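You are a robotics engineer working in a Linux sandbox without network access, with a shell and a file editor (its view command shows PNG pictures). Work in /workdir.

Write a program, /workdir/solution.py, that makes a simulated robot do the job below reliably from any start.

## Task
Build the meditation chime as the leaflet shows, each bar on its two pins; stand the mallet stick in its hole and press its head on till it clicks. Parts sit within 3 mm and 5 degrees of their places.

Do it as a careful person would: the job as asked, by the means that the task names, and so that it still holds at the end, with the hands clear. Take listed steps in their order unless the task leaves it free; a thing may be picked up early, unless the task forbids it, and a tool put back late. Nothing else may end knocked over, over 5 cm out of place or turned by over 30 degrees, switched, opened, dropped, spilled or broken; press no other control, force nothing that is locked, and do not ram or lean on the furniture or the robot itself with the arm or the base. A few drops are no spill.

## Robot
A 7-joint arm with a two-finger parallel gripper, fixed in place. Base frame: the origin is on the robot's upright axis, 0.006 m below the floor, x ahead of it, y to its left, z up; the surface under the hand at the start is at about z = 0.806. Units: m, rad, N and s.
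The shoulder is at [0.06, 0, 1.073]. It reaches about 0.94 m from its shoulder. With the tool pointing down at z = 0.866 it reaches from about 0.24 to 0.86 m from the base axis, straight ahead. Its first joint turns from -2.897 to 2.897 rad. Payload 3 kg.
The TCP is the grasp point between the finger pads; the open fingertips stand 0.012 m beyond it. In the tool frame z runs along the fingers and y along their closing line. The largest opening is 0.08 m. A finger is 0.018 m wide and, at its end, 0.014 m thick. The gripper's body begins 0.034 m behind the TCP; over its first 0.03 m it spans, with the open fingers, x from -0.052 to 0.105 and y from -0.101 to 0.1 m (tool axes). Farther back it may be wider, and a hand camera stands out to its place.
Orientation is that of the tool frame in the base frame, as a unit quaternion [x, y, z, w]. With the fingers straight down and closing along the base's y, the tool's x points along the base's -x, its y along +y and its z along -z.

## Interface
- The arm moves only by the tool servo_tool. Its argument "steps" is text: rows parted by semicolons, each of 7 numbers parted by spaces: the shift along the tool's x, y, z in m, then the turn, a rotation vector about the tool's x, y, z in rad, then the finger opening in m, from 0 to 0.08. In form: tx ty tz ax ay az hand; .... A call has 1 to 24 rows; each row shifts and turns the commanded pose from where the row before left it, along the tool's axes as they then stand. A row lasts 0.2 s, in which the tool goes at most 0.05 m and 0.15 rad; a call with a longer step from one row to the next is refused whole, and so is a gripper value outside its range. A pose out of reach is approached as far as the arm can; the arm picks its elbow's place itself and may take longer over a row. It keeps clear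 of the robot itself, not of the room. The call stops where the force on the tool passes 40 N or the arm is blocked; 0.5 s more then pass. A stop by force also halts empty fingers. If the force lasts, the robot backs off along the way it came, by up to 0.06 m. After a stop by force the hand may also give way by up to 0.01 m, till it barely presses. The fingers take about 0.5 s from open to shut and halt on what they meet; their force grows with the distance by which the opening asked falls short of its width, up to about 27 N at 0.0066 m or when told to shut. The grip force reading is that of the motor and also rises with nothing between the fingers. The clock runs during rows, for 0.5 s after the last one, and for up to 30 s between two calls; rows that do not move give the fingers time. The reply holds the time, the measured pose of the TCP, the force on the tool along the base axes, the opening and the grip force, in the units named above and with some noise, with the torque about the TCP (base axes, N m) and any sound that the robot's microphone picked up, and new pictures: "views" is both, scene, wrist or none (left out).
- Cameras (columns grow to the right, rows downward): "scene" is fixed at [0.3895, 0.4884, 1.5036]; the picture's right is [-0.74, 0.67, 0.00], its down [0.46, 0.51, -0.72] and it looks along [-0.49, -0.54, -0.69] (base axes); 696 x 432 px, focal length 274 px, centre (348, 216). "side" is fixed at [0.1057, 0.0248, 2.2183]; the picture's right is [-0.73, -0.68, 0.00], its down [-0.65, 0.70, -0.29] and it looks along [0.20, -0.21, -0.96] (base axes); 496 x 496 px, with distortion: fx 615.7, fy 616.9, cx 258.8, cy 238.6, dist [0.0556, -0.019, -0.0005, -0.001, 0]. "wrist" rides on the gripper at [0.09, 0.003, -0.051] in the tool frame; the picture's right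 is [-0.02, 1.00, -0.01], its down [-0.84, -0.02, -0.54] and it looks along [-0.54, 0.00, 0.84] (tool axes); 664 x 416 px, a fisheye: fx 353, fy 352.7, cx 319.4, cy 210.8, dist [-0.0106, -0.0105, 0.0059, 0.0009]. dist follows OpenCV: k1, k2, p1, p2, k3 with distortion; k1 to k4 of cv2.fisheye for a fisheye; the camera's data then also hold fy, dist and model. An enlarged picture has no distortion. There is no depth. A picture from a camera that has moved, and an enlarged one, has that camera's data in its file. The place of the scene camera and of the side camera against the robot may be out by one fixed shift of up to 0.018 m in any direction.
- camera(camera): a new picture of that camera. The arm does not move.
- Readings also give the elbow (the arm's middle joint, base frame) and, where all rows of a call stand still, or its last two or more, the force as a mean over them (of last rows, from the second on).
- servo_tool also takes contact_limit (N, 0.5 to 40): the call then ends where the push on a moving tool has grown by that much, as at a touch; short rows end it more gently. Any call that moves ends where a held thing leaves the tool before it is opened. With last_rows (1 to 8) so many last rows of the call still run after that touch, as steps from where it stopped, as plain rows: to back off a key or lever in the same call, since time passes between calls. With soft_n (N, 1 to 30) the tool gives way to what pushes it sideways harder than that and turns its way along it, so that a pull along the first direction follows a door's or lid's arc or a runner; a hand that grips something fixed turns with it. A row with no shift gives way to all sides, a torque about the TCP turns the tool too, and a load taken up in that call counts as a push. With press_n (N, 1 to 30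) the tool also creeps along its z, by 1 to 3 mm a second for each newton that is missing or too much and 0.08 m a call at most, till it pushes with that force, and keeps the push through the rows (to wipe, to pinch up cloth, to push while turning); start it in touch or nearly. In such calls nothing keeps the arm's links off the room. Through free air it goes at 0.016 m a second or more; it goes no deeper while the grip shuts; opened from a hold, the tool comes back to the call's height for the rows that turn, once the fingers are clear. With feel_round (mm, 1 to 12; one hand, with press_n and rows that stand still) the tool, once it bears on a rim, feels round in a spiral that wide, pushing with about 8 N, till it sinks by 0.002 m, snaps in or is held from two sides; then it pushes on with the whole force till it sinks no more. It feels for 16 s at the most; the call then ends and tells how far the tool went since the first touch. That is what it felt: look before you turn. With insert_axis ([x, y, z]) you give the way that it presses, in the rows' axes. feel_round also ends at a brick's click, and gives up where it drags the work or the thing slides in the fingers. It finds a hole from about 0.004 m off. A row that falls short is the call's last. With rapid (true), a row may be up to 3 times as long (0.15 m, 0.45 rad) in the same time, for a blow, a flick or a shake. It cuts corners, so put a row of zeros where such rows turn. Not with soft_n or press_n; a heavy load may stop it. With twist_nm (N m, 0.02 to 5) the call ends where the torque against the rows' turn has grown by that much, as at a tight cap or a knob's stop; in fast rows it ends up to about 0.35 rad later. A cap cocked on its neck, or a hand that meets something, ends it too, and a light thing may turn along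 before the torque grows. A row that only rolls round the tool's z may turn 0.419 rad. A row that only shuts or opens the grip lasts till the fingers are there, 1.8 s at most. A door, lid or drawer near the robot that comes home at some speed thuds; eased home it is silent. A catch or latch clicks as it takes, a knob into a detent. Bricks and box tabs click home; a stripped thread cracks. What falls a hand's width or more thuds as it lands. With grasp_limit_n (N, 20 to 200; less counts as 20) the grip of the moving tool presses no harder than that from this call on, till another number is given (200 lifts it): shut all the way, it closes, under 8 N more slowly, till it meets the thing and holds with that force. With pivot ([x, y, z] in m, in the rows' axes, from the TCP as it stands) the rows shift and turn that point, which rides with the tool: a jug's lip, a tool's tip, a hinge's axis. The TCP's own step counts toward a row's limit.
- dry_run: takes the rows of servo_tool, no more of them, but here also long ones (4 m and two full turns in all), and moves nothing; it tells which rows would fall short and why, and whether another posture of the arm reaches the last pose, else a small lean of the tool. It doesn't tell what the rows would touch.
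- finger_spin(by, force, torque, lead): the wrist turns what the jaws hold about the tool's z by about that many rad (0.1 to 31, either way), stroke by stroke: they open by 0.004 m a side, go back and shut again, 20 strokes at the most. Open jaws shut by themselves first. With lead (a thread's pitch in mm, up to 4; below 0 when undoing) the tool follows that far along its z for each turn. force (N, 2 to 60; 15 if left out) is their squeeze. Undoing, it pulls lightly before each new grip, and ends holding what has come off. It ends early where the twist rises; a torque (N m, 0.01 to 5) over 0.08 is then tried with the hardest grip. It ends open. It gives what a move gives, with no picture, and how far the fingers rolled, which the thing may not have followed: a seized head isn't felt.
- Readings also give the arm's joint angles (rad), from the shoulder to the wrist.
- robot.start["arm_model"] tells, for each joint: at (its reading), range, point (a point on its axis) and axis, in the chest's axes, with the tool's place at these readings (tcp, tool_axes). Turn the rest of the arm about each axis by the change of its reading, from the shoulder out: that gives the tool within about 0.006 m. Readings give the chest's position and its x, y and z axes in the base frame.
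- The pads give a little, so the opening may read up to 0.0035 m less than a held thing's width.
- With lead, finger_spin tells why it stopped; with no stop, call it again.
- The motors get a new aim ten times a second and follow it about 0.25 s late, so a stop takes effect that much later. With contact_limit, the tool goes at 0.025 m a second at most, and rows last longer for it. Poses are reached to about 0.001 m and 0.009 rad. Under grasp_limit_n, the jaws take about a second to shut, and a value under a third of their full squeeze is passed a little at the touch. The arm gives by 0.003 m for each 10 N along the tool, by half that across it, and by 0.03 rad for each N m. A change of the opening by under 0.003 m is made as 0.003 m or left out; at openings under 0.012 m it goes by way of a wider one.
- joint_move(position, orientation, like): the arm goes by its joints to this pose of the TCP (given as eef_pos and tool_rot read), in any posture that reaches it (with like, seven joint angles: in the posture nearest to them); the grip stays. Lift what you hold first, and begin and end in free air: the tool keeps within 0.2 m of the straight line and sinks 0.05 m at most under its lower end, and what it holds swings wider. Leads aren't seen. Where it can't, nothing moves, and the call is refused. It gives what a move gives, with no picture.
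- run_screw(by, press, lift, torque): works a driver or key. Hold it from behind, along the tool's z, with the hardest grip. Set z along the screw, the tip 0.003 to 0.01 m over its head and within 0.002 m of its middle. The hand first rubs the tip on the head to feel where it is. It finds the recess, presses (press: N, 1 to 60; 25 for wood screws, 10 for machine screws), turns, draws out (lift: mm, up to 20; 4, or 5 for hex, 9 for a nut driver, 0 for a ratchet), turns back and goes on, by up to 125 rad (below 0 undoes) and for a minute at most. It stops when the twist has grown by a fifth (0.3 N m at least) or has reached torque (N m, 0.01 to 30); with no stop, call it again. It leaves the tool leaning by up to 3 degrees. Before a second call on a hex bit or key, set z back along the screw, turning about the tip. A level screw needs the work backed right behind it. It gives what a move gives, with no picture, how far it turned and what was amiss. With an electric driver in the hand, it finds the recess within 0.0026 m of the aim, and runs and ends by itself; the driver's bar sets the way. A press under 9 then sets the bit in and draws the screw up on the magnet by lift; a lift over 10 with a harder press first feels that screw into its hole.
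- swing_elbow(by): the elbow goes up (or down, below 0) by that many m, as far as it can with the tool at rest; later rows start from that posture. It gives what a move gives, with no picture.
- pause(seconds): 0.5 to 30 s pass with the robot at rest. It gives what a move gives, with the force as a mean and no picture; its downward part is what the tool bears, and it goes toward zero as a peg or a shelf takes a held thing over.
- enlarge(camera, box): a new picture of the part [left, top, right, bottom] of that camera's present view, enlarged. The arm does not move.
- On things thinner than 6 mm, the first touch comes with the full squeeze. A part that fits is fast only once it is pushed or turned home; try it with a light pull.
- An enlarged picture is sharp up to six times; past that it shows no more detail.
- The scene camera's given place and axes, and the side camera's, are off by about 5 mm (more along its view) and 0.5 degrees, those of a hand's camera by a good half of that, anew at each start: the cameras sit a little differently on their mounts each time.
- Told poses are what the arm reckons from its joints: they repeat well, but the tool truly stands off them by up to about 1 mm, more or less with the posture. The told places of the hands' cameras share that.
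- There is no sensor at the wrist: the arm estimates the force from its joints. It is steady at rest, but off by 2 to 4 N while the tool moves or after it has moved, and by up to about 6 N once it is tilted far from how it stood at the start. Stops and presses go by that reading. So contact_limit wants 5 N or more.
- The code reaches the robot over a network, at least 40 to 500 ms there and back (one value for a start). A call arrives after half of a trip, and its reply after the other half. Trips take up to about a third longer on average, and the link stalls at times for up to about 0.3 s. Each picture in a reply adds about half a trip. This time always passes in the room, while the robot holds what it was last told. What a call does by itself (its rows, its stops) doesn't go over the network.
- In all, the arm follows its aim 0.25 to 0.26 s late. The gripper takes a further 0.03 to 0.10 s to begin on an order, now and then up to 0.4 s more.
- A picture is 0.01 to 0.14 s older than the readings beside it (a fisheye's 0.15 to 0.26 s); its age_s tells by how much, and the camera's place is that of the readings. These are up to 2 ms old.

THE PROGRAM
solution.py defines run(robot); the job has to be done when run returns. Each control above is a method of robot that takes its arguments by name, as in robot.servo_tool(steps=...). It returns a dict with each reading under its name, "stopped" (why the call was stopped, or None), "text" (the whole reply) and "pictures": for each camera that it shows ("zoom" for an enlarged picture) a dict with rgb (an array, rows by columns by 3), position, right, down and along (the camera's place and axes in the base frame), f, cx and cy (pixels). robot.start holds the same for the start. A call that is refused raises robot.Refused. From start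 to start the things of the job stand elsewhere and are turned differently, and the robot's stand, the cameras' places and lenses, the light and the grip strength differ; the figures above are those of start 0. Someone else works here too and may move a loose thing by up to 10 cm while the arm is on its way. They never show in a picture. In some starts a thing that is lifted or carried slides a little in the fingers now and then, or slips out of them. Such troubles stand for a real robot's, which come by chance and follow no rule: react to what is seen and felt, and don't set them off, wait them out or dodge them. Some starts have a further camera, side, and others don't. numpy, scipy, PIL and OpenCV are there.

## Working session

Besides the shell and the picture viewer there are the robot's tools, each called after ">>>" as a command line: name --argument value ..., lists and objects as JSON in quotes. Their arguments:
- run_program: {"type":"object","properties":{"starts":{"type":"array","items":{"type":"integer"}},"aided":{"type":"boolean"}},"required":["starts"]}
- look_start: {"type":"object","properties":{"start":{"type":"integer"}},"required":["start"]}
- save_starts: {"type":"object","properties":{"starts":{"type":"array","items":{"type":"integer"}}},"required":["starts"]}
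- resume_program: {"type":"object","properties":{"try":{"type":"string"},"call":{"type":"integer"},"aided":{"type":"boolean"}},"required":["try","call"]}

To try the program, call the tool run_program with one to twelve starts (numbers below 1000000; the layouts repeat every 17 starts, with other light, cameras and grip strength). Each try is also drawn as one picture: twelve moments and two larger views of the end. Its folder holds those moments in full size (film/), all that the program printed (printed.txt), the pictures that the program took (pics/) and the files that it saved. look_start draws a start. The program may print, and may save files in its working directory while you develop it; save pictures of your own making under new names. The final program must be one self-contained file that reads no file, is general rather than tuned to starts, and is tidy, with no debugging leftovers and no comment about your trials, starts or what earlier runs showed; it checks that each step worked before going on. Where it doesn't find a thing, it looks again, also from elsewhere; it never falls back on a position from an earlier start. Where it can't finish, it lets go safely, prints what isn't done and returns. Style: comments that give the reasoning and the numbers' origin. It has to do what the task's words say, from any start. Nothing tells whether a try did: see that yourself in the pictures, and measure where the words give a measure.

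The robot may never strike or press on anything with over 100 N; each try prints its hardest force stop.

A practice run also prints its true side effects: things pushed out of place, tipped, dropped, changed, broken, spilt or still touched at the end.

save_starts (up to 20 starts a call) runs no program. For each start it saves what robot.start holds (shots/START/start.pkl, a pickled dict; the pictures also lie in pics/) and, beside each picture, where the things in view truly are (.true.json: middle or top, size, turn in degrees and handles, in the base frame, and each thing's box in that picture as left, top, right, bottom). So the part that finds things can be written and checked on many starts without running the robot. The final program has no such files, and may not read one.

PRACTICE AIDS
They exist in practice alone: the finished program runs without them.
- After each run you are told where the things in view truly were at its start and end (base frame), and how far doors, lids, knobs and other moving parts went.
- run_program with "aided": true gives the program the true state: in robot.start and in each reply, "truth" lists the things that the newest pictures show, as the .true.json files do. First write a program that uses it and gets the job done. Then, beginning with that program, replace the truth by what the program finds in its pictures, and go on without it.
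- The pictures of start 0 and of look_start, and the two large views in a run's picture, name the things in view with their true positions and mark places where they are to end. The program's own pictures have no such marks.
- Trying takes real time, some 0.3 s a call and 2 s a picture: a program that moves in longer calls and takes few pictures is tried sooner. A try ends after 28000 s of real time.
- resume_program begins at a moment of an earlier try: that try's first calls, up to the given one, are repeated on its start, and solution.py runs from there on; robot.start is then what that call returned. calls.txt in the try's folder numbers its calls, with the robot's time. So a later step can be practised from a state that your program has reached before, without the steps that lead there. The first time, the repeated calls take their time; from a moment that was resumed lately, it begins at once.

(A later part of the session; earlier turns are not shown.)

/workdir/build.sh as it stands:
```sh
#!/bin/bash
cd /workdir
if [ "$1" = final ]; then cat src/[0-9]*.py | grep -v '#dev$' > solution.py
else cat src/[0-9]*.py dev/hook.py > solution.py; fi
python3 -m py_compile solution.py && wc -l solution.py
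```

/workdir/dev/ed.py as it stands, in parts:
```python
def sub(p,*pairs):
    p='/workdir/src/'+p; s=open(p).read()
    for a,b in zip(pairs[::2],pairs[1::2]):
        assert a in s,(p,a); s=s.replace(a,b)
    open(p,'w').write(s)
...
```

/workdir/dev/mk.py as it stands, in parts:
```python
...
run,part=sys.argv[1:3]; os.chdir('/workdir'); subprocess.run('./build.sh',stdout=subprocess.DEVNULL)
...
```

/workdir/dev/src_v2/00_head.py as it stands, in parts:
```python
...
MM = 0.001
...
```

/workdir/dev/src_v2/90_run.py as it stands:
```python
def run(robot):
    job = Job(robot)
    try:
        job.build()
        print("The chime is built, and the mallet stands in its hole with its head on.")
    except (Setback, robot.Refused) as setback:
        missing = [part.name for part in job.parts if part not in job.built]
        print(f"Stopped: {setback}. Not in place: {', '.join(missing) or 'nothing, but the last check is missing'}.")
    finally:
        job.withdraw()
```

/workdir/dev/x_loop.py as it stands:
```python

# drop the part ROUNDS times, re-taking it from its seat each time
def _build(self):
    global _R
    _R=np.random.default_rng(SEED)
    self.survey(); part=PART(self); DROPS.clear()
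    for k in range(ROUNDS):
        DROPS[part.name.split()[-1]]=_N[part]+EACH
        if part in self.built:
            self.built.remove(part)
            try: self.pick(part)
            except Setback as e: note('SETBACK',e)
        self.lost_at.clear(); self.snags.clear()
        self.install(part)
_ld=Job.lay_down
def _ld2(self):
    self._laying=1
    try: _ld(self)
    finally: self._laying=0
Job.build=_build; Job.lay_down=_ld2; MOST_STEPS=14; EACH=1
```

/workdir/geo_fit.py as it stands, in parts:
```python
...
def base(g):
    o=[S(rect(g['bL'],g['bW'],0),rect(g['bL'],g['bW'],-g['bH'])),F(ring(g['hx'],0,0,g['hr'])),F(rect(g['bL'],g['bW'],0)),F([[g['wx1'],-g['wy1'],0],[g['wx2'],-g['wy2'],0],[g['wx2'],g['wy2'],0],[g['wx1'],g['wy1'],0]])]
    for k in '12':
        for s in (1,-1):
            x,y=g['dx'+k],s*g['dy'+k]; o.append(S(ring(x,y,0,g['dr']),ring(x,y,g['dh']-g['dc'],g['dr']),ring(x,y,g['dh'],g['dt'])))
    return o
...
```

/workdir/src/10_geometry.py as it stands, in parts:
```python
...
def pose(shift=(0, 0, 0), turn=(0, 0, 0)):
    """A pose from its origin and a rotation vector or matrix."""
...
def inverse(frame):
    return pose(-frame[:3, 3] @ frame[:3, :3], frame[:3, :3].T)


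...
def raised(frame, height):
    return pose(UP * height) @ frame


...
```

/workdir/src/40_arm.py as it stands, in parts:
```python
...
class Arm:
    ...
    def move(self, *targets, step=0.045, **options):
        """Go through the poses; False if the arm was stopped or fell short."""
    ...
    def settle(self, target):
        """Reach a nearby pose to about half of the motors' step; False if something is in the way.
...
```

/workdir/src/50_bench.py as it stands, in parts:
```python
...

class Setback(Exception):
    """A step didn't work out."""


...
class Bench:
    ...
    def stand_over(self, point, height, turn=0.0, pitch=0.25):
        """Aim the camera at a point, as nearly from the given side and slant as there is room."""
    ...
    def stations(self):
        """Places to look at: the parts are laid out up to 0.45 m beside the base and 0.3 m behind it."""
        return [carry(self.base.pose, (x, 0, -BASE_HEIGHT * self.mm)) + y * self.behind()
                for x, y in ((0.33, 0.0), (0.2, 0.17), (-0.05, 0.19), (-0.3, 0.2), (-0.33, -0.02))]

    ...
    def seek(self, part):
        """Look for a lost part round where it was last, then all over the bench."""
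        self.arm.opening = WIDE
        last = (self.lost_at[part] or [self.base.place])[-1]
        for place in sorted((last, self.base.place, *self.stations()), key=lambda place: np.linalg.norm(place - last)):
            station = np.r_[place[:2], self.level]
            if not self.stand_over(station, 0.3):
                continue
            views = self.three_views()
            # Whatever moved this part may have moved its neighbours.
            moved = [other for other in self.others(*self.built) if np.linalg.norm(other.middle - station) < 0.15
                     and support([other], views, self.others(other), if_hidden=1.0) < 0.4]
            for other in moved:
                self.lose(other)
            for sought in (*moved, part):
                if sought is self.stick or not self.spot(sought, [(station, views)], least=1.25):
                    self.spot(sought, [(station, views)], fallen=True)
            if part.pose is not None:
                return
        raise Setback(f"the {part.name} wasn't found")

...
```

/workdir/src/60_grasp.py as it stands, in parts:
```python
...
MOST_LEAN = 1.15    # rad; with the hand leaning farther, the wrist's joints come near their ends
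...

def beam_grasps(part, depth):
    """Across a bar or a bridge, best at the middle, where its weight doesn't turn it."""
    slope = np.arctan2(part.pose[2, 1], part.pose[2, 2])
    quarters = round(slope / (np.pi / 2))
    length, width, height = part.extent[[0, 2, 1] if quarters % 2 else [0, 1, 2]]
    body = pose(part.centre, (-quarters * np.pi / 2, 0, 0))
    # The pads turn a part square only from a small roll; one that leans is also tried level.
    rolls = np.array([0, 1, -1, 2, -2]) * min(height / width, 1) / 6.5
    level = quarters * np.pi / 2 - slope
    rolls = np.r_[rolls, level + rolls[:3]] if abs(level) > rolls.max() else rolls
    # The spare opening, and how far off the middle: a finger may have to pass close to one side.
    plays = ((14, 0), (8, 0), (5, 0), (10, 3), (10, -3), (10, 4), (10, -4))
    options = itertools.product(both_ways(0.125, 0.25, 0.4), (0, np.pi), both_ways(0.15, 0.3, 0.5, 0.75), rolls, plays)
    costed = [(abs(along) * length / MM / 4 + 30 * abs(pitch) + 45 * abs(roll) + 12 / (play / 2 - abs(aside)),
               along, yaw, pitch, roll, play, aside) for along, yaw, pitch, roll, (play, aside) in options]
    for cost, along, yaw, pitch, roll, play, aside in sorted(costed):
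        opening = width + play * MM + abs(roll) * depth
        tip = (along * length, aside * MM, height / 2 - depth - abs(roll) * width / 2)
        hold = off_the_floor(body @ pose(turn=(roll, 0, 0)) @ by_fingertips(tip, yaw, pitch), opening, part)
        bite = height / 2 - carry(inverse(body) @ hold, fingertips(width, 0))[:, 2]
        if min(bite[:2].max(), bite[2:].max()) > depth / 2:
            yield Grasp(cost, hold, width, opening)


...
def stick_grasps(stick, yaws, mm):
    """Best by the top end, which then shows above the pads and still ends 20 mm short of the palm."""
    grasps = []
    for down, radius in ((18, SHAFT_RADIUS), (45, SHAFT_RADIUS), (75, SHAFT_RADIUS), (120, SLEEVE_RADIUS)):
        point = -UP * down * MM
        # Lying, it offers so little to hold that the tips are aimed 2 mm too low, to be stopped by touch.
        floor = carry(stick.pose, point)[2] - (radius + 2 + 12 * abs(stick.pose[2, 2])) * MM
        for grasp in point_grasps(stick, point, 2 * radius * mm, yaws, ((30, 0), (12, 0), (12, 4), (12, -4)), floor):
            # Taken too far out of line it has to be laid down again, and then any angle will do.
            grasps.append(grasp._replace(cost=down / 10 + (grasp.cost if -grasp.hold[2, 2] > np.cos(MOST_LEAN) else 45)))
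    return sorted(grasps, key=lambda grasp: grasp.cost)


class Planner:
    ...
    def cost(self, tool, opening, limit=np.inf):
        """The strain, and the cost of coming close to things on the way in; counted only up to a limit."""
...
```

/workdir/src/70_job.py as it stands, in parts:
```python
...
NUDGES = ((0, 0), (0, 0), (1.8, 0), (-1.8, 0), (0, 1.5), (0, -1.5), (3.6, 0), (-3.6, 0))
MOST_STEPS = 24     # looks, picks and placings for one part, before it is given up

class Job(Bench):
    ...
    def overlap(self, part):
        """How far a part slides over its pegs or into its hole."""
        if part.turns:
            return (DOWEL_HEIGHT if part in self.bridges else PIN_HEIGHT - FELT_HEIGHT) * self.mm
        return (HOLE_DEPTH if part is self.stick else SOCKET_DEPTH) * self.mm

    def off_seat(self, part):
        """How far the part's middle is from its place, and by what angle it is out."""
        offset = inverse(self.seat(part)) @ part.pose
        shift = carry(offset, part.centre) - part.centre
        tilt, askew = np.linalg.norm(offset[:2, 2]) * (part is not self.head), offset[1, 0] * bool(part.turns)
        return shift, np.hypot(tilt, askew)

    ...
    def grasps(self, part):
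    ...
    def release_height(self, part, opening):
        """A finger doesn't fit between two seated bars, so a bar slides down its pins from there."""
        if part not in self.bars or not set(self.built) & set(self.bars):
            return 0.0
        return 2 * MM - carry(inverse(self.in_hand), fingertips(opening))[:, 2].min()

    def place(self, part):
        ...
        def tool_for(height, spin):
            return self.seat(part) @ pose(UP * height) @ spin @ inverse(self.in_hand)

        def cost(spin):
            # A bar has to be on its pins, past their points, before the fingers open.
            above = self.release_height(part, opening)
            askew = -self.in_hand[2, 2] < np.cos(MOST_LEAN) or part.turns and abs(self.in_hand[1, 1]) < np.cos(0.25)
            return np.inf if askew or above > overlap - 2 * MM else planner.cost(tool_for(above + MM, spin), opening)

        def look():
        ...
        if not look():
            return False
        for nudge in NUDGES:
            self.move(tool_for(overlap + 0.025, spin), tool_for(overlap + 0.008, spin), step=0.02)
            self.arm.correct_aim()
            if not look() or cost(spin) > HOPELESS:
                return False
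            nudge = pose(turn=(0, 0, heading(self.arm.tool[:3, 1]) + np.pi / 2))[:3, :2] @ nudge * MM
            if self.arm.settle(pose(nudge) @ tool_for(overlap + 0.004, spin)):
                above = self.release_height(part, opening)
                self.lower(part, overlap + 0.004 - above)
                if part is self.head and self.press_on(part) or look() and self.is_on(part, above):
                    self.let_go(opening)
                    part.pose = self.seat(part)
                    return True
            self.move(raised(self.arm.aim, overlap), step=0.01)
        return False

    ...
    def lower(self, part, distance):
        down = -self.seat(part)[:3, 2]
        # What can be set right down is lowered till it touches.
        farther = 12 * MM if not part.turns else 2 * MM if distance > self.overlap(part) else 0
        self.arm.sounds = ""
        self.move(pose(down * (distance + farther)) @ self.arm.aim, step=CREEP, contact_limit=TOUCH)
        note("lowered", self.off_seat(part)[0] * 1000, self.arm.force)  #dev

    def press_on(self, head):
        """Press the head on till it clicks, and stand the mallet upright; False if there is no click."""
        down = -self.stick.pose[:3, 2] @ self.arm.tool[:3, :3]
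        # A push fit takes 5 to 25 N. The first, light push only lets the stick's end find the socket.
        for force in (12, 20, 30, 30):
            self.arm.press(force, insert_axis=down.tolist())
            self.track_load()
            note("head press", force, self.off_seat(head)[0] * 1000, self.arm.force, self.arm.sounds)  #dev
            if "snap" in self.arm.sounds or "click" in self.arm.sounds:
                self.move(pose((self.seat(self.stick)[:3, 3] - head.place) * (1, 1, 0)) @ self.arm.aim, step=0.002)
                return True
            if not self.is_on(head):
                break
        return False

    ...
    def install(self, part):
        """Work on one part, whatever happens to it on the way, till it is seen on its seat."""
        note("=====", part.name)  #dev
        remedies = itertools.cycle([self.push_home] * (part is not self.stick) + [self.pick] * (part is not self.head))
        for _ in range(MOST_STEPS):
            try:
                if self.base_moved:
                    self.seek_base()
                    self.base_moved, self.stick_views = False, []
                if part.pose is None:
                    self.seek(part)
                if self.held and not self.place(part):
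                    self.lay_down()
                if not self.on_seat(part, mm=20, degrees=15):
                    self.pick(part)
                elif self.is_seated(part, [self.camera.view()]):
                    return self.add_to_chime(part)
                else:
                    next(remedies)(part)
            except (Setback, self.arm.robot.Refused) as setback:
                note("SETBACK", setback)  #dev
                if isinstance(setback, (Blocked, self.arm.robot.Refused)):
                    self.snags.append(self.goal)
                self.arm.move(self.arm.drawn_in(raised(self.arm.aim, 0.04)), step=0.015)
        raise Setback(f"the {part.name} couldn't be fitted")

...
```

```bash
cd /workdir && grep -n "TXT" runs/021_start14/log.txt | tail -8 | cut -c1-260; grep -E "lowered|refit stick|chime" runs/021_start14/log.txt | tail -44 | cut -c1-120
```

```text
119:c148 p22 t671 TXT feel (0, 0) None {} False
127:c155 p23 t694 TXT feel (1.5, 0) None {} False
135:c162 p24 t717 TXT feel (-1.5, 0) None {} False
143:c173 p25 t745 TXT feel (3, 0) None {} False
151:c181 p26 t769 TXT feel (-3, 0) None {} False
159:c188 p27 t792 TXT feel (0, 1.5) None {} False
167:c196 p28 t817 TXT feel (0, -1.5) None {} False
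175:c206 p29 t844 TXT feel (0, 3) None {} False
c205 p29 t827 lowered [0.6 3.7 21.5] [-0.1 -2.5 2.5]
c210 p30 t848 refit stick 0.94 [-0.1 0.1 5.1 -3.5 -1.4 -0.0] truth err [1.1 1.7 -1.2]
c210 p30 t848 chime 0.92 [-0.8 -0.1 -0.3 -0.8 1.4 1.2] truth err [0.6 -1.1 1.4]
c212 p31 t850 refit stick 0.95 [0.2 -0.0 0.0 1.9 -1.6 -0.0] truth err [0.6 0.8 0.0]
c212 p31 t850 chime 0.91 [0.0 0.3 0.0 0.3 -0.6 -0.3] truth err [0.9 -1.2 1.4]
c214 p31 t854 lowered [0.4 0.4 22.7] [-0.7 -1.8 -0.1]
c215 p32 t854 refit stick 0.93 [0.0 0.0 -0.4 0.3 5.9 0.0] truth err [1.9 1.4 -1.7]
c215 p32 t854 chime 0.92 [-0.3 -0.0 -0.2 -0.3 0.4 -0.3] truth err [0.8 -0.9 1.2]
c218 p33 t857 refit stick 0.95 [0.2 -0.0 0.5 -5.7 0.8 -0.0] truth err [1.9 1.2 -0.8]
c218 p33 t857 chime 0.91 [0.3 0.0 0.2 0.2 -0.4 0.6] truth err [0.8 -1.2 1.4]
c222 p33 t863 lowered [-0.2 0.4 22.7] [0.4 -0.9 1.5]
c223 p34 t863 refit stick 0.96 [-0.1 0.1 -0.4 4.4 -2.4 -0.0] truth err [1.5 2.3 -1.7]
c223 p34 t863 chime 0.92 [-0.4 -0.1 -0.2 -0.4 0.3 0.0] truth err [0.8 -0.8 1.2]
c226 p35 t866 refit stick 0.94 [0.0 0.0 0.4 -1.0 1.4 -0.0] truth err [0.3 0.7 1.9]
c226 p35 t866 chime 0.91 [0.4 -0.1 0.2 0.4 -0.1 -0.2] truth err [0.6 -1.1 1.3]
c229 p35 t871 lowered [2.5 0.3 22.8] [-2.6 -2.3 3.6]
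c230 p36 t871 refit stick 0.93 [-0.0 0.0 -0.3 4.9 0.1 -0.0] truth err [0.9 -0.3 -1.6]
c230 p36 t871 chime 0.92 [-0.2 0.1 -0.1 -0.3 -0.1 0.1] truth err [0.8 -0.9 1.2]
c233 p37 t875 refit stick 0.94 [-0.1 0.1 0.0 -2.5 -0.5 -0.0] truth err [1.4 0.3 2.0]
c233 p37 t875 chime 0.91 [0.1 0.1 0.0 0.5 -0.1 -0.4] truth err [0.9 -1.0 1.2]
c237 p37 t881 lowered [-1.1 1.4 22.4] [-0.4 -1.5 1.0]
c238 p38 t881 refit stick 0.96 [0.1 -0.0 -0.0 -4.9 2.4 -0.0] truth err [1.2 2.5 -1.7]
c238 p38 t881 chime 0.92 [-0.1 -0.1 -0.1 -0.4 0.3 -0.1] truth err [0.8 -0.9 1.1]
c241 p39 t884 refit stick 0.95 [0.1 0.0 0.0 4.7 -2.3 -0.0] truth err [0.1 0.9 1.4]
c241 p39 t884 chime 0.90 [-0.1 0.2 0.1 0.5 0.1 0.2] truth err [1.0 -0.9 1.2]
c245 p39 t890 lowered [0.7 1.5 22.5] [0.6 -3.0 1.1]
c246 p40 t890 refit stick 0.96 [0.0 -0.0 0.1 -5.5 2.3 -0.0] truth err [1.2 0.8 -1.7]
c246 p40 t890 chime 0.92 [0.1 -0.1 0.0 -0.4 0.2 -0.7] truth err [0.9 -1.0 1.2]
c249 p41 t894 refit stick 0.95 [0.0 0.0 -0.3 3.9 -1.3 -0.0] truth err [1.2 1.0 -0.7]
c249 p41 t894 chime 0.91 [-0.1 -0.0 -0.1 0.3 -0.3 0.7] truth err [0.9 -0.9 1.1]
c255 p41 t901 lowered [-0.2 -0.5 22.6] [0.6 -2.9 2.1]
c256 p42 t901 refit stick 0.94 [-0.0 0.0 0.2 -5.7 1.8 -0.0] truth err [-0.8 1.8 -1.6]
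c256 p42 t901 chime 0.91 [0.2 -0.0 0.2 -0.2 -0.0 -0.0] truth err [0.8 -1.1 1.2]
c259 p43 t905 refit stick 0.95 [-0.0 0.0 0.1 5.3 -2.9 -0.0] truth err [1.7 1.0 -0.6]
c259 p43 t905 chime 0.91 [-0.2 0.1 -0.0 0.2 -0.0 0.0] truth err [0.9 -1.0 1.2]
c263 p43 t911 lowered [3.8 -0.8 22.7] [0.5 -3.0 0.7]
c264 p44 t911 refit stick 0.92 [-0.2 0.0 0.1 -13.1 5.5 -0.0] truth err [1.1 1.4 -1.4]
c264 p44 t911 chime 0.93 [0.1 -0.4 0.0 -0.5 -0.0 -0.0] truth err [0.5 -1.0 1.2]
c267 p45 t914 refit stick 0.93 [0.2 -0.0 -0.2 6.9 -4.3 -0.0] truth err [0.8 1.6 -1.2]
c267 p45 t914 chime 0.91 [0.2 0.3 -0.1 0.2 -0.2 -0.3] truth err [0.8 -1.2 1.1]
c273 p45 t922 lowered [-3.2 1.4 22.4] [1.2 -1.5 1.8]
c274 p46 t922 refit stick 0.92 [-0.3 0.1 0.1 -2.5 3.6 -0.0] truth err [1.1 1.7 -0.8]
c274 p46 t922 chime 0.91 [-0.2 -0.2 0.2 -0.3 0.2 0.4] truth err [0.6 -1.0 1.3]
c279 p48 t934 refit stick 0.36 [1.2 15.2 -1.8 -218.3 32.7 1.8] truth err [-123.9 16.4 220.7]
```

```bash
cd /workdir && for r in 012_start0 012_start1 013_start11 014_start11 014_start5 017_start2 017_start9 017_start12 017_start14; do ./S $r | grep -E "stick:" | cut -c1-100; done; sed -n 1,225p src/15_parts.py | grep -n -A14 "def make_stick"; grep -n "HOLE\|SLEEVE\|SHAFT" src/15_parts.py | head -12; cat dev/hook.py; cat dev/mk.py
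```

```text
p158 stick: g1 L =6.3 g1 L =6.7 g1 L L =5.5 g1 L L =5.5 g1 !p206:stick slipped sti+ =5.4 g1 L =6.3 g
p22 stick: g1 L =2.2
p34 stick: g1 L L L =1.8
p34 stick: g1 L L L L L =1.6
p82 stick: g1 L =2.5
p82 stick: g1 !p86:stick slipped sti? sti+ g26 >p93:{'out of reach, approached as far as arm c !p93:
p82 stick: g1 L =2.2
p82 stick: g1 L =2.0
178:def make_stick():
179-    """The origin is the middle of the top end."""
180-    foot, joint = -STICK_LENGTH, SLEEVE_LENGTH - STICK_LENGTH
181-    shaft = rod(0, 0, (joint, SHAFT_RADIUS), (joint / 2, SHAFT_RADIUS), (-1.9, SHAFT_RADIUS), (0, 2.85))
182-    sleeve = rod(0, 0, (foot, 4), (foot + 2, SLEEVE_RADIUS), (joint - 5, SLEEVE_RADIUS), (joint, SHAFT_RADIUS))
183-    stick = Part("stick", [shaft, sleeve], turns=0)
184-    stick.core = (0, 0, 1)
185-    stick.tint = 1.5 * np.eye(3)            # the shaft hardly stands out from the bench
186-    stick.hem = (30 - STICK_LENGTH) * MM    # the foot is in its holder, or black on the dark base
187-    return stick
188-
189-
190-def make_head():
191-    """The origin is the ball's centre."""
192-    latitudes = np.linspace(-np.arcsin(HEAD_FLAT / HEAD_RADIUS), 1.5, 14)
9:STICK_HOLE, HOLE_DEPTH = 144.3, 24.3
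13:STICK_LENGTH, SHAFT_RADIUS, SLEEVE_LENGTH, SLEEVE_RADIUS = 149.7, 4.03, 54.3, 5.5
158:    return Part("base", [body] + dowels, [black_wedge, ring(STICK_HOLE, 0, 0, 5.95)], turns=1)
180:    foot, joint = -STICK_LENGTH, SLEEVE_LENGTH - STICK_LENGTH
181:    shaft = rod(0, 0, (joint, SHAFT_RADIUS), (joint / 2, SHAFT_RADIUS), (-1.9, SHAFT_RADIUS), (0, 2.85))
182:    sleeve = rod(0, 0, (foot, 4), (foot + 2, SLEEVE_RADIUS), (joint - 5, SLEEVE_RADIUS), (joint, SHAFT_RADIUS))

# ---- dev hook ----
import pickle, time, traceback, os
_LOG=[]; _CALLS=[]; _TRUTH={}; _STATE={'n':0,'pic':0,'t':0}
def _fmt(x):
    if isinstance(x,(float,np.floating)): return f'{x:.2f}'
    if isinstance(x,np.ndarray): return '['+' '.join(f'{v:.1f}' for v in x.ravel())+']'
    return str(x)
def note(*a):
    _LOG.append(f"c{_STATE['n']} p{_STATE['pic']} t{_STATE['t']:.0f} "+' '.join(_fmt(x) for x in a))
def truth_error(part):
    T=_STATE.get('truth_all')
    if not T: return ''
    key={'bridge':'pin bridge','stick':'mallet stick','head':'mallet head','base':'chime base'}.get(part.name,'chime bar')
    c=carry(part.pose,(part.corners.min(0)+part.corners.max(0))/2)
    L=[c-t['centre'] for t in T if t['name']==key and 'centre' in t]
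    return 'truth err '+_fmt(min(L,key=np.linalg.norm)*1000) if L else ''
class _Spy:
    def __init__(s,robot): s.r=robot; s.start=robot.start; s.Refused=robot.Refused; _STATE['truth_all']=list(robot.start.get('truth',[]))
    def __getattr__(s,name):
        def call(**kw):
            try: r=getattr(s.r,name)(**kw)
            except s.Refused as e:
                note('REFUSED',name,e); _CALLS.append((name,kw,str(e))); raise
            _STATE['n']+=1; _STATE['t']=r.get('time',_STATE['t'])
            if r.get('pictures'): _STATE['pic']+=1
            if r.get('truth'): _STATE['truth_all']=(list(r['truth'])+_STATE['truth_all'])[:400]
            q=dict(r); q['pictures']={k:{a:b for a,b in v.items() if a!='rgb'} for k,v in (r.get('pictures') or {}).items()}
            _CALLS.append((name,kw,q))
            extra={k:v for k,v in r.items() if k not in ('stopped','text','time','eef_pos','tool_rot','force','moment','finger_gap','finger_force','joint angles','elbow','chest position','chest axes','pictures','truth','taken') and 'mean' not in k and 'joints allow' not in k and 'times;' not in k and 'stopped in' not in k and 'stops so' not in k}
            if (extra and name!='swing_elbow') or (r.get('stopped') and 'as was asked' not in r['stopped']): note('  >',name,r.get('stopped'),extra,r.get('force'),r.get('finger_gap'))
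            return r
        return call
_run=run
def run(robot):
    t0=time.process_time()
    try: _run(_Spy(robot))
    except Exception:
        note(traceback.format_exc()); print(traceback.format_exc()[-120:])
    note('cpu',time.process_time()-t0)
    if not os.environ.get('REPLAY'):
        open('log.txt','w').write('\n'.join(_LOG)+'\n')
        st=dict(robot.start); st['pictures']={k:v for k,v in st['pictures'].items() if k=='wrist'}
        pickle.dump((st,_CALLS),open('calls.pkl','wb'))
"""mk.py RUN PART [x_file...] : build solution.py that resumes RUN where PART (stick|head|red|bridge) begins; prints the call"""
import sys,os,pickle,base64,zlib,re,subprocess
import numpy as np
run,part=sys.argv[1:3]; os.chdir('/workdir'); subprocess.run('./build.sh',stdout=subprocess.DEVNULL)
d=pickle.load(open(f'v/q_{run}.pkl','rb')); st,_=pickle.load(open(f'runs/{run}/calls.pkl','rb')); st['pictures']['wrist']['rgb']=np.zeros((416,664,3),np.uint8)
blob=base64.b64encode(zlib.compress(pickle.dumps((d,st)))).decode()
n={'bridge':0,'red':2,'stick':10,'head':11}[part]
s=f'''
import base64,zlib
_D,_ST=pickle.loads(zlib.decompress(base64.b64decode("{blob}")))
_init=Job.__init__
def _ji(self,robot):
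    now=robot.start; robot.start=_ST; _init(self,robot)
    self.arm.read(robot.servo_tool(steps="0 0 0 0 0 0 0.08")); self.arm.aim=self.arm.tool
def _sv(j):
    d=_D; j.resize(d['mm']/MM); j.level=d['level']; j.clutter=d['clutter']; j.boards=d['boards']; j.camera.mount_error=d['mount_error']
    for p,q in zip(j.parts,d['poses']): p.pose=q
    j.bridges.sort(key=lambda b: np.linalg.norm(b.place-j.base.place))
    for p in [*j.bridges,*j.bars,j.stick][:{n}]:
        j.homes[p]=levelled(p.pose,p.bottom); p.pose=j.seat(p); j.built.append(p)
Job.__init__=_ji; Job.survey=_sv
'''
open('solution.py','a').write(s+''.join(open('dev/'+f).read() if f.endswith('.py') else f+'\n' for f in sys.argv[3:]))
print('call',re.search(r'c(\d+) \S+ \S+ ===== '+part,open(f'runs/{run}/log.txt').read())[1])
```

```bash
cd /workdir && cat dev/ed.py && python3 - <<'E'
import sys; sys.path.insert(0,'dev')
from ed import *
sub('70_job.py','''MOST_STEPS = 24 ''','''# The stick catches from under 1 mm off, so it is tried all over a 1 mm grid, first on every other point.
DABS = sorted((dab for dab in itertools.product(range(-3, 4), repeat=2) if 0 < np.hypot(*dab) < 3.5),
              key=lambda dab: np.hypot(*dab) + 1.5 * (sum(dab) % 2))
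MOST_STEPS = 24 ''',
'''            if self.arm.settle(pose(nudge) @ tool_for(overlap + 0.004, spin)):
                above = self.release_height(part, opening)
                self.lower(part, overlap + 0.004 - above)
''','''            hover = pose(nudge) @ tool_for(overlap + 0.004, spin)
            if self.arm.settle(hover):
                above = self.release_height(part, opening)
                self.lower(part, overlap + 0.004 - above)
                if part is self.stick:
                    self.find_hole(part, hover)
''',
'''    def press_on(self, head):''','''    def find_hole(self, stick, hover):
        """As long as the stick is stopped by the rim, lift it and lower it again a little aside."""
        depth = self.overlap(stick)
        for x, y in DABS:
            if self.off_seat(stick)[0][2] < depth - 7 * MM:
                return
            self.move(raised(self.arm.aim, 0.003))
            self.arm.settle(pose((x * MM, y * MM, 0)) @ hover)
            self.lower(stick, depth + 0.004)

    def press_on(self, head):''',
'''            askew = -self.in_hand[2, 2] < np.cos(MOST_LEAN) or part.turns and abs(self.in_hand[1, 1]) < np.cos(0.25)
            return np.inf if askew or above > overlap - 2 * MM else planner.cost(tool_for(above + MM, spin), opening)
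''','''            if above > overlap - 2 * MM or not is_placeable(part, inverse(self.in_hand)):
                return np.inf
            return planner.cost(tool_for(above + MM, spin), opening)
''')
sub('60_grasp.py','''def beam_grasps(part, depth):''','''def is_placeable(part, hold):
    """Whether a part can be seated as it is held; gripped low, too little of the stick shows to tell its tilt."""
    square = abs(hold[1, 1]) > np.cos(0.25) if part.turns else hold[2, 3] > -60 * MM
    return square and -hold[2, 2] > np.cos(MOST_LEAN)


def beam_grasps(part, depth):''',
'''            # Taken too far out of line it has to be laid down again, and then any angle will do.
            grasps.append(grasp._replace(cost=down / 10 + (grasp.cost if -grasp.hold[2, 2] > np.cos(MOST_LEAN) else 45)))''',
'''            # If it has to be laid down and taken anew, any angle will do.
            grasps.append(grasp._replace(cost=down / 10 + (grasp.cost if is_placeable(stick, grasp.hold) else 45)))''')
E
grep -n "lowered" runs/020_start14/log.txt runs/021_start14/log.txt | cut -c1-110 | head -40
```

```text
def sub(p,*pairs):
    p='/workdir/src/'+p; s=open(p).read()
    for a,b in zip(pairs[::2],pairs[1::2]):
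        assert a in s,(p,a); s=s.replace(a,b)
    open(p,'w').write(s)
def between(p,a,b,new):
    p='/workdir/src/'+p; s=open(p).read(); i=s.index(a); j=s.index(b,i+1) if b else len(s)
    open(p,'w').write(s[:i]+new+s[j:])
runs/020_start14/log.txt:61:c72 p17 t613 lowered [-0.1 -0.3 -1.3] [0.0 -1.2 1.1]
runs/020_start14/log.txt:131:c160 p38 t786 lowered [-0.3 -0.2 23.3] [0.1 -1.4 3.4]
runs/020_start14/log.txt:141:c168 p40 t795 lowered [0.6 0.6 23.1] [-0.5 -1.4 1.6]
runs/020_start14/log.txt:151:c178 p42 t806 lowered [1.1 1.6 23.6] [1.2 -0.9 1.5]
runs/020_start14/log.txt:161:c186 p44 t818 lowered [-0.7 -1.2 -1.5] [-1.6 -1.5 2.9]
runs/020_start14/log.txt:226:c262 p65 t957 lowered [0.1 -0.4 25.7] [-0.4 -0.4 -0.6]
runs/020_start14/log.txt:236:c269 p67 t964 lowered [-0.3 -0.1 26.5] [-0.9 0.3 -0.7]
runs/020_start14/log.txt:247:c278 p69 t973 lowered [0.4 -2.4 26.7] [-1.1 -0.8 0.5]
runs/020_start14/log.txt:257:c284 p71 t979 lowered [-0.6 2.0 27.4] [-1.6 -2.2 0.1]
runs/020_start14/log.txt:267:c291 p73 t986 lowered [1.4 0.1 26.7] [0.3 0.3 -0.7]
runs/020_start14/log.txt:277:c300 p75 t995 lowered [-1.0 0.2 27.1] [-1.3 -1.2 0.1]
runs/020_start14/log.txt:288:c307 p77 t1002 lowered [-0.3 -4.0 27.7] [-1.6 -0.4 -1.3]
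runs/020_start14/log.txt:298:c316 p79 t1012 lowered [0.7 4.2 17.7] [-2.3 -1.3 -0.4]
runs/020_start14/log.txt:329:c355 p86 t1102 lowered [-0.2 0.1 23.5] [0.9 -1.7 1.9]
runs/020_start14/log.txt:339:c362 p88 t1111 lowered [0.1 0.4 23.2] [-0.1 -1.8 0.9]
runs/020_start14/log.txt:349:c368 p90 t1118 lowered [1.4 1.2 23.0] [-0.2 -2.0 2.5]
runs/020_start14/log.txt:359:c375 p92 t1127 lowered [-1.2 -0.8 21.6] [0.5 -2.4 1.3]
runs/020_start14/log.txt:369:c381 p94 t1134 lowered [-1.4 1.4 23.4] [-1.3 -1.3 3.5]
runs/020_start14/log.txt:379:c388 p96 t1142 lowered [1.0 -1.4 23.7] [-1.4 -1.5 4.0]
runs/020_start14/log.txt:389:c397 p98 t1153 lowered [2.6 3.2 23.4] [-0.8 -1.2 3.6]
runs/020_start14/log.txt:399:c403 p100 t1160 lowered [-1.9 -2.8 23.6] [0.2 -2.0 1.8]
runs/020_start14/log.txt:428:c438 p107 t1242 lowered [-0.1 -1.2 -1.6] [0.7 -1.3 3.6]
runs/020_start14/log.txt:484:c515 p130 t1368 lowered [0.1 0.8 -1.6] [0.0 0.1 1.1]
runs/021_start14/log.txt:19:c25 p6 t505 lowered [-0.6 -0.6 9.2] [-0.4 -2.7 0.5]
runs/021_start14/log.txt:24:c32 p7 t512 lowered [1.9 -0.3 23.2] [0.7 -1.8 0.7]
runs/021_start14/log.txt:30:c39 p8 t522 lowered [-1.5 0.9 9.3] [0.7 -1.7 0.8]
runs/021_start14/log.txt:35:c46 p9 t530 lowered [3.1 -1.0 23.2] [-0.4 -2.1 0.4]
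runs/021_start14/log.txt:42:c56 p10 t542 lowered [-2.3 1.5 23.3] [0.7 -2.4 1.3]
runs/021_start14/log.txt:49:c64 p11 t551 lowered [0.9 1.7 23.0] [-0.8 -2.4 2.0]
runs/021_start14/log.txt:56:c72 p12 t561 lowered [0.6 -1.3 23.1] [-1.2 -1.3 1.2]
runs/021_start14/log.txt:63:c80 p13 t571 lowered [1.1 3.1 23.1] [0.0 -1.7 1.1]
runs/021_start14/log.txt:69:c87 p14 t581 lowered [-1.0 0.0 8.5] [-0.6 -3.3 0.2]
runs/021_start14/log.txt:74:c94 p15 t588 lowered [1.4 0.0 23.0] [-0.3 -2.4 2.0]
runs/021_start14/log.txt:80:c102 p16 t599 lowered [-1.6 0.2 9.0] [-0.2 -2.3 -0.2]
runs/021_start14/log.txt:85:c108 p17 t606 lowered [3.1 -1.1 23.2] [-0.7 -2.7 1.4]
runs/021_start14/log.txt:91:c116 p18 t617 lowered [-2.6 0.7 9.5] [-0.1 -2.6 0.8]
runs/021_start14/log.txt:96:c122 p19 t623 lowered [0.5 1.8 22.8] [-1.5 -2.7 0.9]
runs/021_start14/log.txt:103:c130 p20 t633 lowered [0.2 -1.0 22.9] [-0.4 -2.3 1.2]
runs/021_start14/log.txt:110:c140 p21 t645 lowered [1.3 2.9 22.8] [-0.7 -2.3 1.1]
runs/021_start14/log.txt:117:c147 p22 t654 lowered [-0.1 0.6 22.8] [-1.0 -1.9 0.7]
```

```bash
cd /workdir && python3 - <<'E'
import sys; sys.path.insert(0,'dev')
from ed import *
sub('50_bench.py','''class Setback(Exception):
    """A step didn't work out."""
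''','''class Failure(Exception):
    """The job can't go on as it is."""


class Setback(Failure):
    """A step didn't work out, but may at another try."""
''',
'''        """Look for a lost part round where it was last, then all over the bench."""''',
'''        """Look for a lost part round where it was last, then all over the bench, then from other sides."""''',
'''        for place in sorted((last, self.base.place, *self.stations()), key=lambda place: np.linalg.norm(place - last)):
            station = np.r_[place[:2], self.level]
            if not self.stand_over(station, 0.3):''',
'''        places = sorted((last, self.base.place, *self.stations()), key=lambda place: np.linalg.norm(place - last))
        for turn, place in itertools.product((0, 1.6, -1.6), places):
            station = np.r_[place[:2], self.level]
            if not self.stand_over(station, 0.3, turn):''',
'''        raise Setback(f"the {part.name} wasn't found")''','''        raise Failure(f"the {part.name} wasn't found")''')
sub('70_job.py','''        raise Setback(f"the {part.name} couldn't be fitted")''','''        raise Failure(f"the {part.name} couldn't be fitted")''')
sub('90_run.py','''    except (Setback, robot.Refused) as setback:''','''    except (Failure, robot.Refused) as failure:''','Stopped: {setback}','Stopped: {failure}')
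E
python3 dev/mk.py 017_start14 stick x_drop.py x_loop.py 'PART=lambda s:s.stick; ROUNDS=4; SEED=7; SPAN=(.1,.8)'
```

```text
call 301
```

>>> resume_program --try "017_start14" --call 301 --aided true

```text
start 14: the program ran to its end; ended at 1170 s after 374 calls; force stops 0; side effects: none; picture: runs/022_start14/film.png
truly, at the start (base frame, m): chime base middle [0.511, 0.171, 0.815], turned -96.0 degrees; pin bridge middle [0.62, 0.143, 0.815], turned 95.0 degrees; pin bridge middle [0.666, 0.189, 0.815], turned 95.0 degrees; chime bar middle [0.422, 0.471, 0.811], turned 88.0 degrees; chime bar middle [0.518, -0.146, 0.811], turned -79.0 degrees; chime bar middle [0.484, -0.242, 0.811], turned 82.0 degrees; chime bar middle [0.405, 0.392, 0.811], turned -86.0 degrees; chime bar middle [0.433, 0.601, 0.811], turned -96.0 degrees; chime bar middle [0.519, -0.084, 0.811], turned 87.0 degrees; chime bar middle [0.438, 0.527, 0.811], turned -117.0 degrees; chime bar middle [0.519, -0.201, 0.811], turned 95.0 degrees; mallet stick middle [0.658, 0.005, 0.871], turned 8.0 degrees; mallet head middle [0.672, 0.487, 0.803], turned -44.0 degrees; bar board middle [0.423, 0.5, 0.799], turned -92.0 degrees
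truly, at the end (base frame, m): chime base middle [0.511, 0.171, 0.815], turned -96.0 degrees; pin bridge middle [0.479, 0.186, 0.843], turned 88.0 degrees; pin bridge middle [0.547, 0.18, 0.843], turned 81.0 degrees; chime bar middle [0.524, 0.296, 0.85], turned 84.0 degrees; chime bar middle [0.521, 0.265, 0.85], turned -95.0 degrees; chime bar middle [0.517, 0.232, 0.85], turned 85.0 degrees; chime bar middle [0.515, 0.199, 0.85], turned -96.0 degrees; chime bar middle [0.512, 0.167, 0.85], turned -96.0 degrees; chime bar middle [0.509, 0.134, 0.85], turned 84.0 degrees; chime bar middle [0.505, 0.102, 0.85], turned -95.0 degrees; chime bar middle [0.501, 0.069, 0.85], turned 84.0 degrees; mallet stick middle [0.498, 0.033, 0.874], turned -140.0 degrees; mallet head middle [0.672, 0.487, 0.803], turned -44.0 degrees; bridge board middle [0.669, 0.189, 0.805], turned -87.0 degrees; bar board middle [0.519, -0.158, 0.799], turned -103.0 degrees
truly, parts that move: add key slides from 0 (shut) to 2 (open) mm: -0 at the start, -0 to -0 on the way, -0 at the end; start key slides from 0 (shut) to 2 (open) mm: -0 at the start, -0 to -0 on the way, -0 at the end; mat spray trigger turns from 0 (shut) to 20 (open) degrees: -0 at the start, -0 to -0 on the way, -0 at the end; middle bench drawer slides from 0 (shut) to 360 (open) mm: 0 at the start, 0 to 0 on the way, 0 at the end
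The chime is built, and the mallet stands in its hole with its head on.
```

```bash
cd /workdir && ./S 022_start14; ./S 016_start10 | cut -c1-900
```

```text
#022_start14
p0 stick: g2 !p4:stick slipped sti+ g57 layp11 g30 L L L L L L L =2.0 g2
p25 stick: !p25:stick slipped sti+ g47 layp32 g28 L L L =2.4 g2
p46 stick: !p46:stick slipped sti+ !p53:hand's way g50 layp57 g28 L L L =2.2 g2
p71 stick: !p71:stick slipped sti? sti+ g2 L =1.6
#016_start10
p22 bridge: !p24:bridge isn't bri? bri+ g3 !p31:bridge slipped bri? bri+ g2 L =0.9
p42 bridge: g18 >p44:{'heard': 'thud'} [-0.4, 0.0, -1.4] 0.03 !p44:bridge slipped bri? bri? bri? bri? bri? bri+ !p56:hand's way !p60:hand's way !p63:bridge isn't bri? bri? bri? bri+ !p72:bridge isn't bri? bri+ !p77:bridge isn't bri? bri? bri? bri+ !p86:hand's way !p89:hand's way !p92:hand's way !p95:hand's way !p98:bridge isn't p98 FAILED the bridge couldn't be fitted
p98 red: g2 L =6.1 slidep106 =2.2 g2 L =6.7 slidep117 =3.0 g2 L =6.0 slidep128 =2.7 g2 L =6.7 slidep139 =3.1 g2 L =5.7 slidep150 =2.7 g2 L =3.7 slidep161 p161 FAILED the red bar couldn't be fitted
p161 orange: g2 L =3.9 slidep169 =3.3 g31 L =5.7 slidep180 !p183:orange bar isn't red? red+ ora? ora+ g5 L =3.7 g7 L =5.4 slidep206 =5.4 g5 L =3.8 slidep219 !p222:orange bar isn't ora? ora+ =12.9 =8.1 g3 p232 FAILED the orange bar couldn't be fitted layp232
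p232 yellow: g2 L !p240:yellow bar isn't yel? yel+ =7.6 =7.2 slidep246 =5.7 g2 L =5.3 slidep259 =6.0 g2 L =7.4 slidep272 =5.6 g2 L =7.6 slidep285 =5.5 g2 L =7.5 slidep298 =7.5 g2 p305 FAILED the yellow bar couldn't be fitted layp305
p305 green: g2 L =4.6 slidep313 =4.2 g2 L =4.8 slidep324 !p327:green bar isn't gre? gre+ =7.3 =6.9 g2 L !p343:green bar isn't gre? gre+ =7.3 =7.0 slidep349 !p352:green bar isn't gre? gre+ =6.4 =6.7 g2 L !p368:green bar isn't gre? gre+ =7.7 =6.9 slidep374 p374 FAILED the green bar couldn't be fitted
p374 teal: g2 L !p382:teal bar isn't gre? gre+ tea? tea+ =6.6 =7.0 slidep388 =4.5 g2 L !p401:teal bar isn't tea? tea+ =6.8 =6.9 slidep407 !p410:teal bar isn't tea? tea+ =6.5 =6.8 g2 L !p426:teal bar isn't tea? tea+ =7.3 =7.2 slidep432 !p435:teal bar isn't tea? tea+ =7.2 =7.0 g2 p445 FAILED the teal bar couldn't be fitted layp445
p445 blue: g2 L =4.6 slidep453 =4.6 g2 L !p464:blue bar isn't blu? blu+ =6.6 =7.1 slidep470 =3.1 g2 L !p483:blue bar isn't blu? blu+ =7.2 =7.3 slidep489 !p492:blue bar isn't blu? blu+ =7.3 =6.8 g2 L !p508:blue bar isn't blu? blu+ =7.0 =7.0 slidep514 p514 FAILED the blue bar couldn't be fitted
p514 purple: g7 L =3.1 slidep522 !p525:purple bar isn't blu? blu+ pur? pur+ =8.7 =7.0 g2 L !p541:purple bar isn't pur? pur+ =8.1 =7.1 slidep547 !p550:purple bar isn't >p550:{'out of reach, approached as far as arm c pur? pur+ =8.7 =7.2 g2 L !p566:purple bar isn't >p566:{'out of reach, approached as far as arm c >p566:{'out of reach, approached as far as arm c !p566:arm was stopped on its way >p566:{'out of reach, approached as far as arm c >p566:{'out of reach, approached as far as arm c !p566:arm was stopped on its way >p566:{'out of reach, approached as far as arm c >p566:{'out of reach, approached as far as arm c !p566:arm was stopped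 on its way >p566:{'out of reach, approached as far as arm c p566 FAILED the purple bar couldn't be fitted
p566 white: g2 L !p574:white bar isn't whi? whi+ g3 L !p587:white bar isn't whi? whi+ g3 L !p600:white bar isn't whi? whi+ g3 L !p613:white bar isn't whi? whi+ g3 L !p626:white bar isn't whi? whi+ g2 L !p639:white bar isn't p639 FAILED the white bar couldn't be fitted
p639 stick: !p641:stick isn't sti+ g1 !p647:stick slipped sti? sti+ !p653:stick isn't sti? sti+ g37 !p661:base isn't !p664:base wasn't found !p667:base wasn't found !p670:base wasn't found !p673:base wasn't found !p676:base wasn't found !p679:base wasn't found p679 FAILED the stick couldn't be fitted layp679 >p679:force on tool passed its limit at 82 N (re layp679
```

```bash
cd /workdir && ./build.sh
```

```text
1981 solution.py
```

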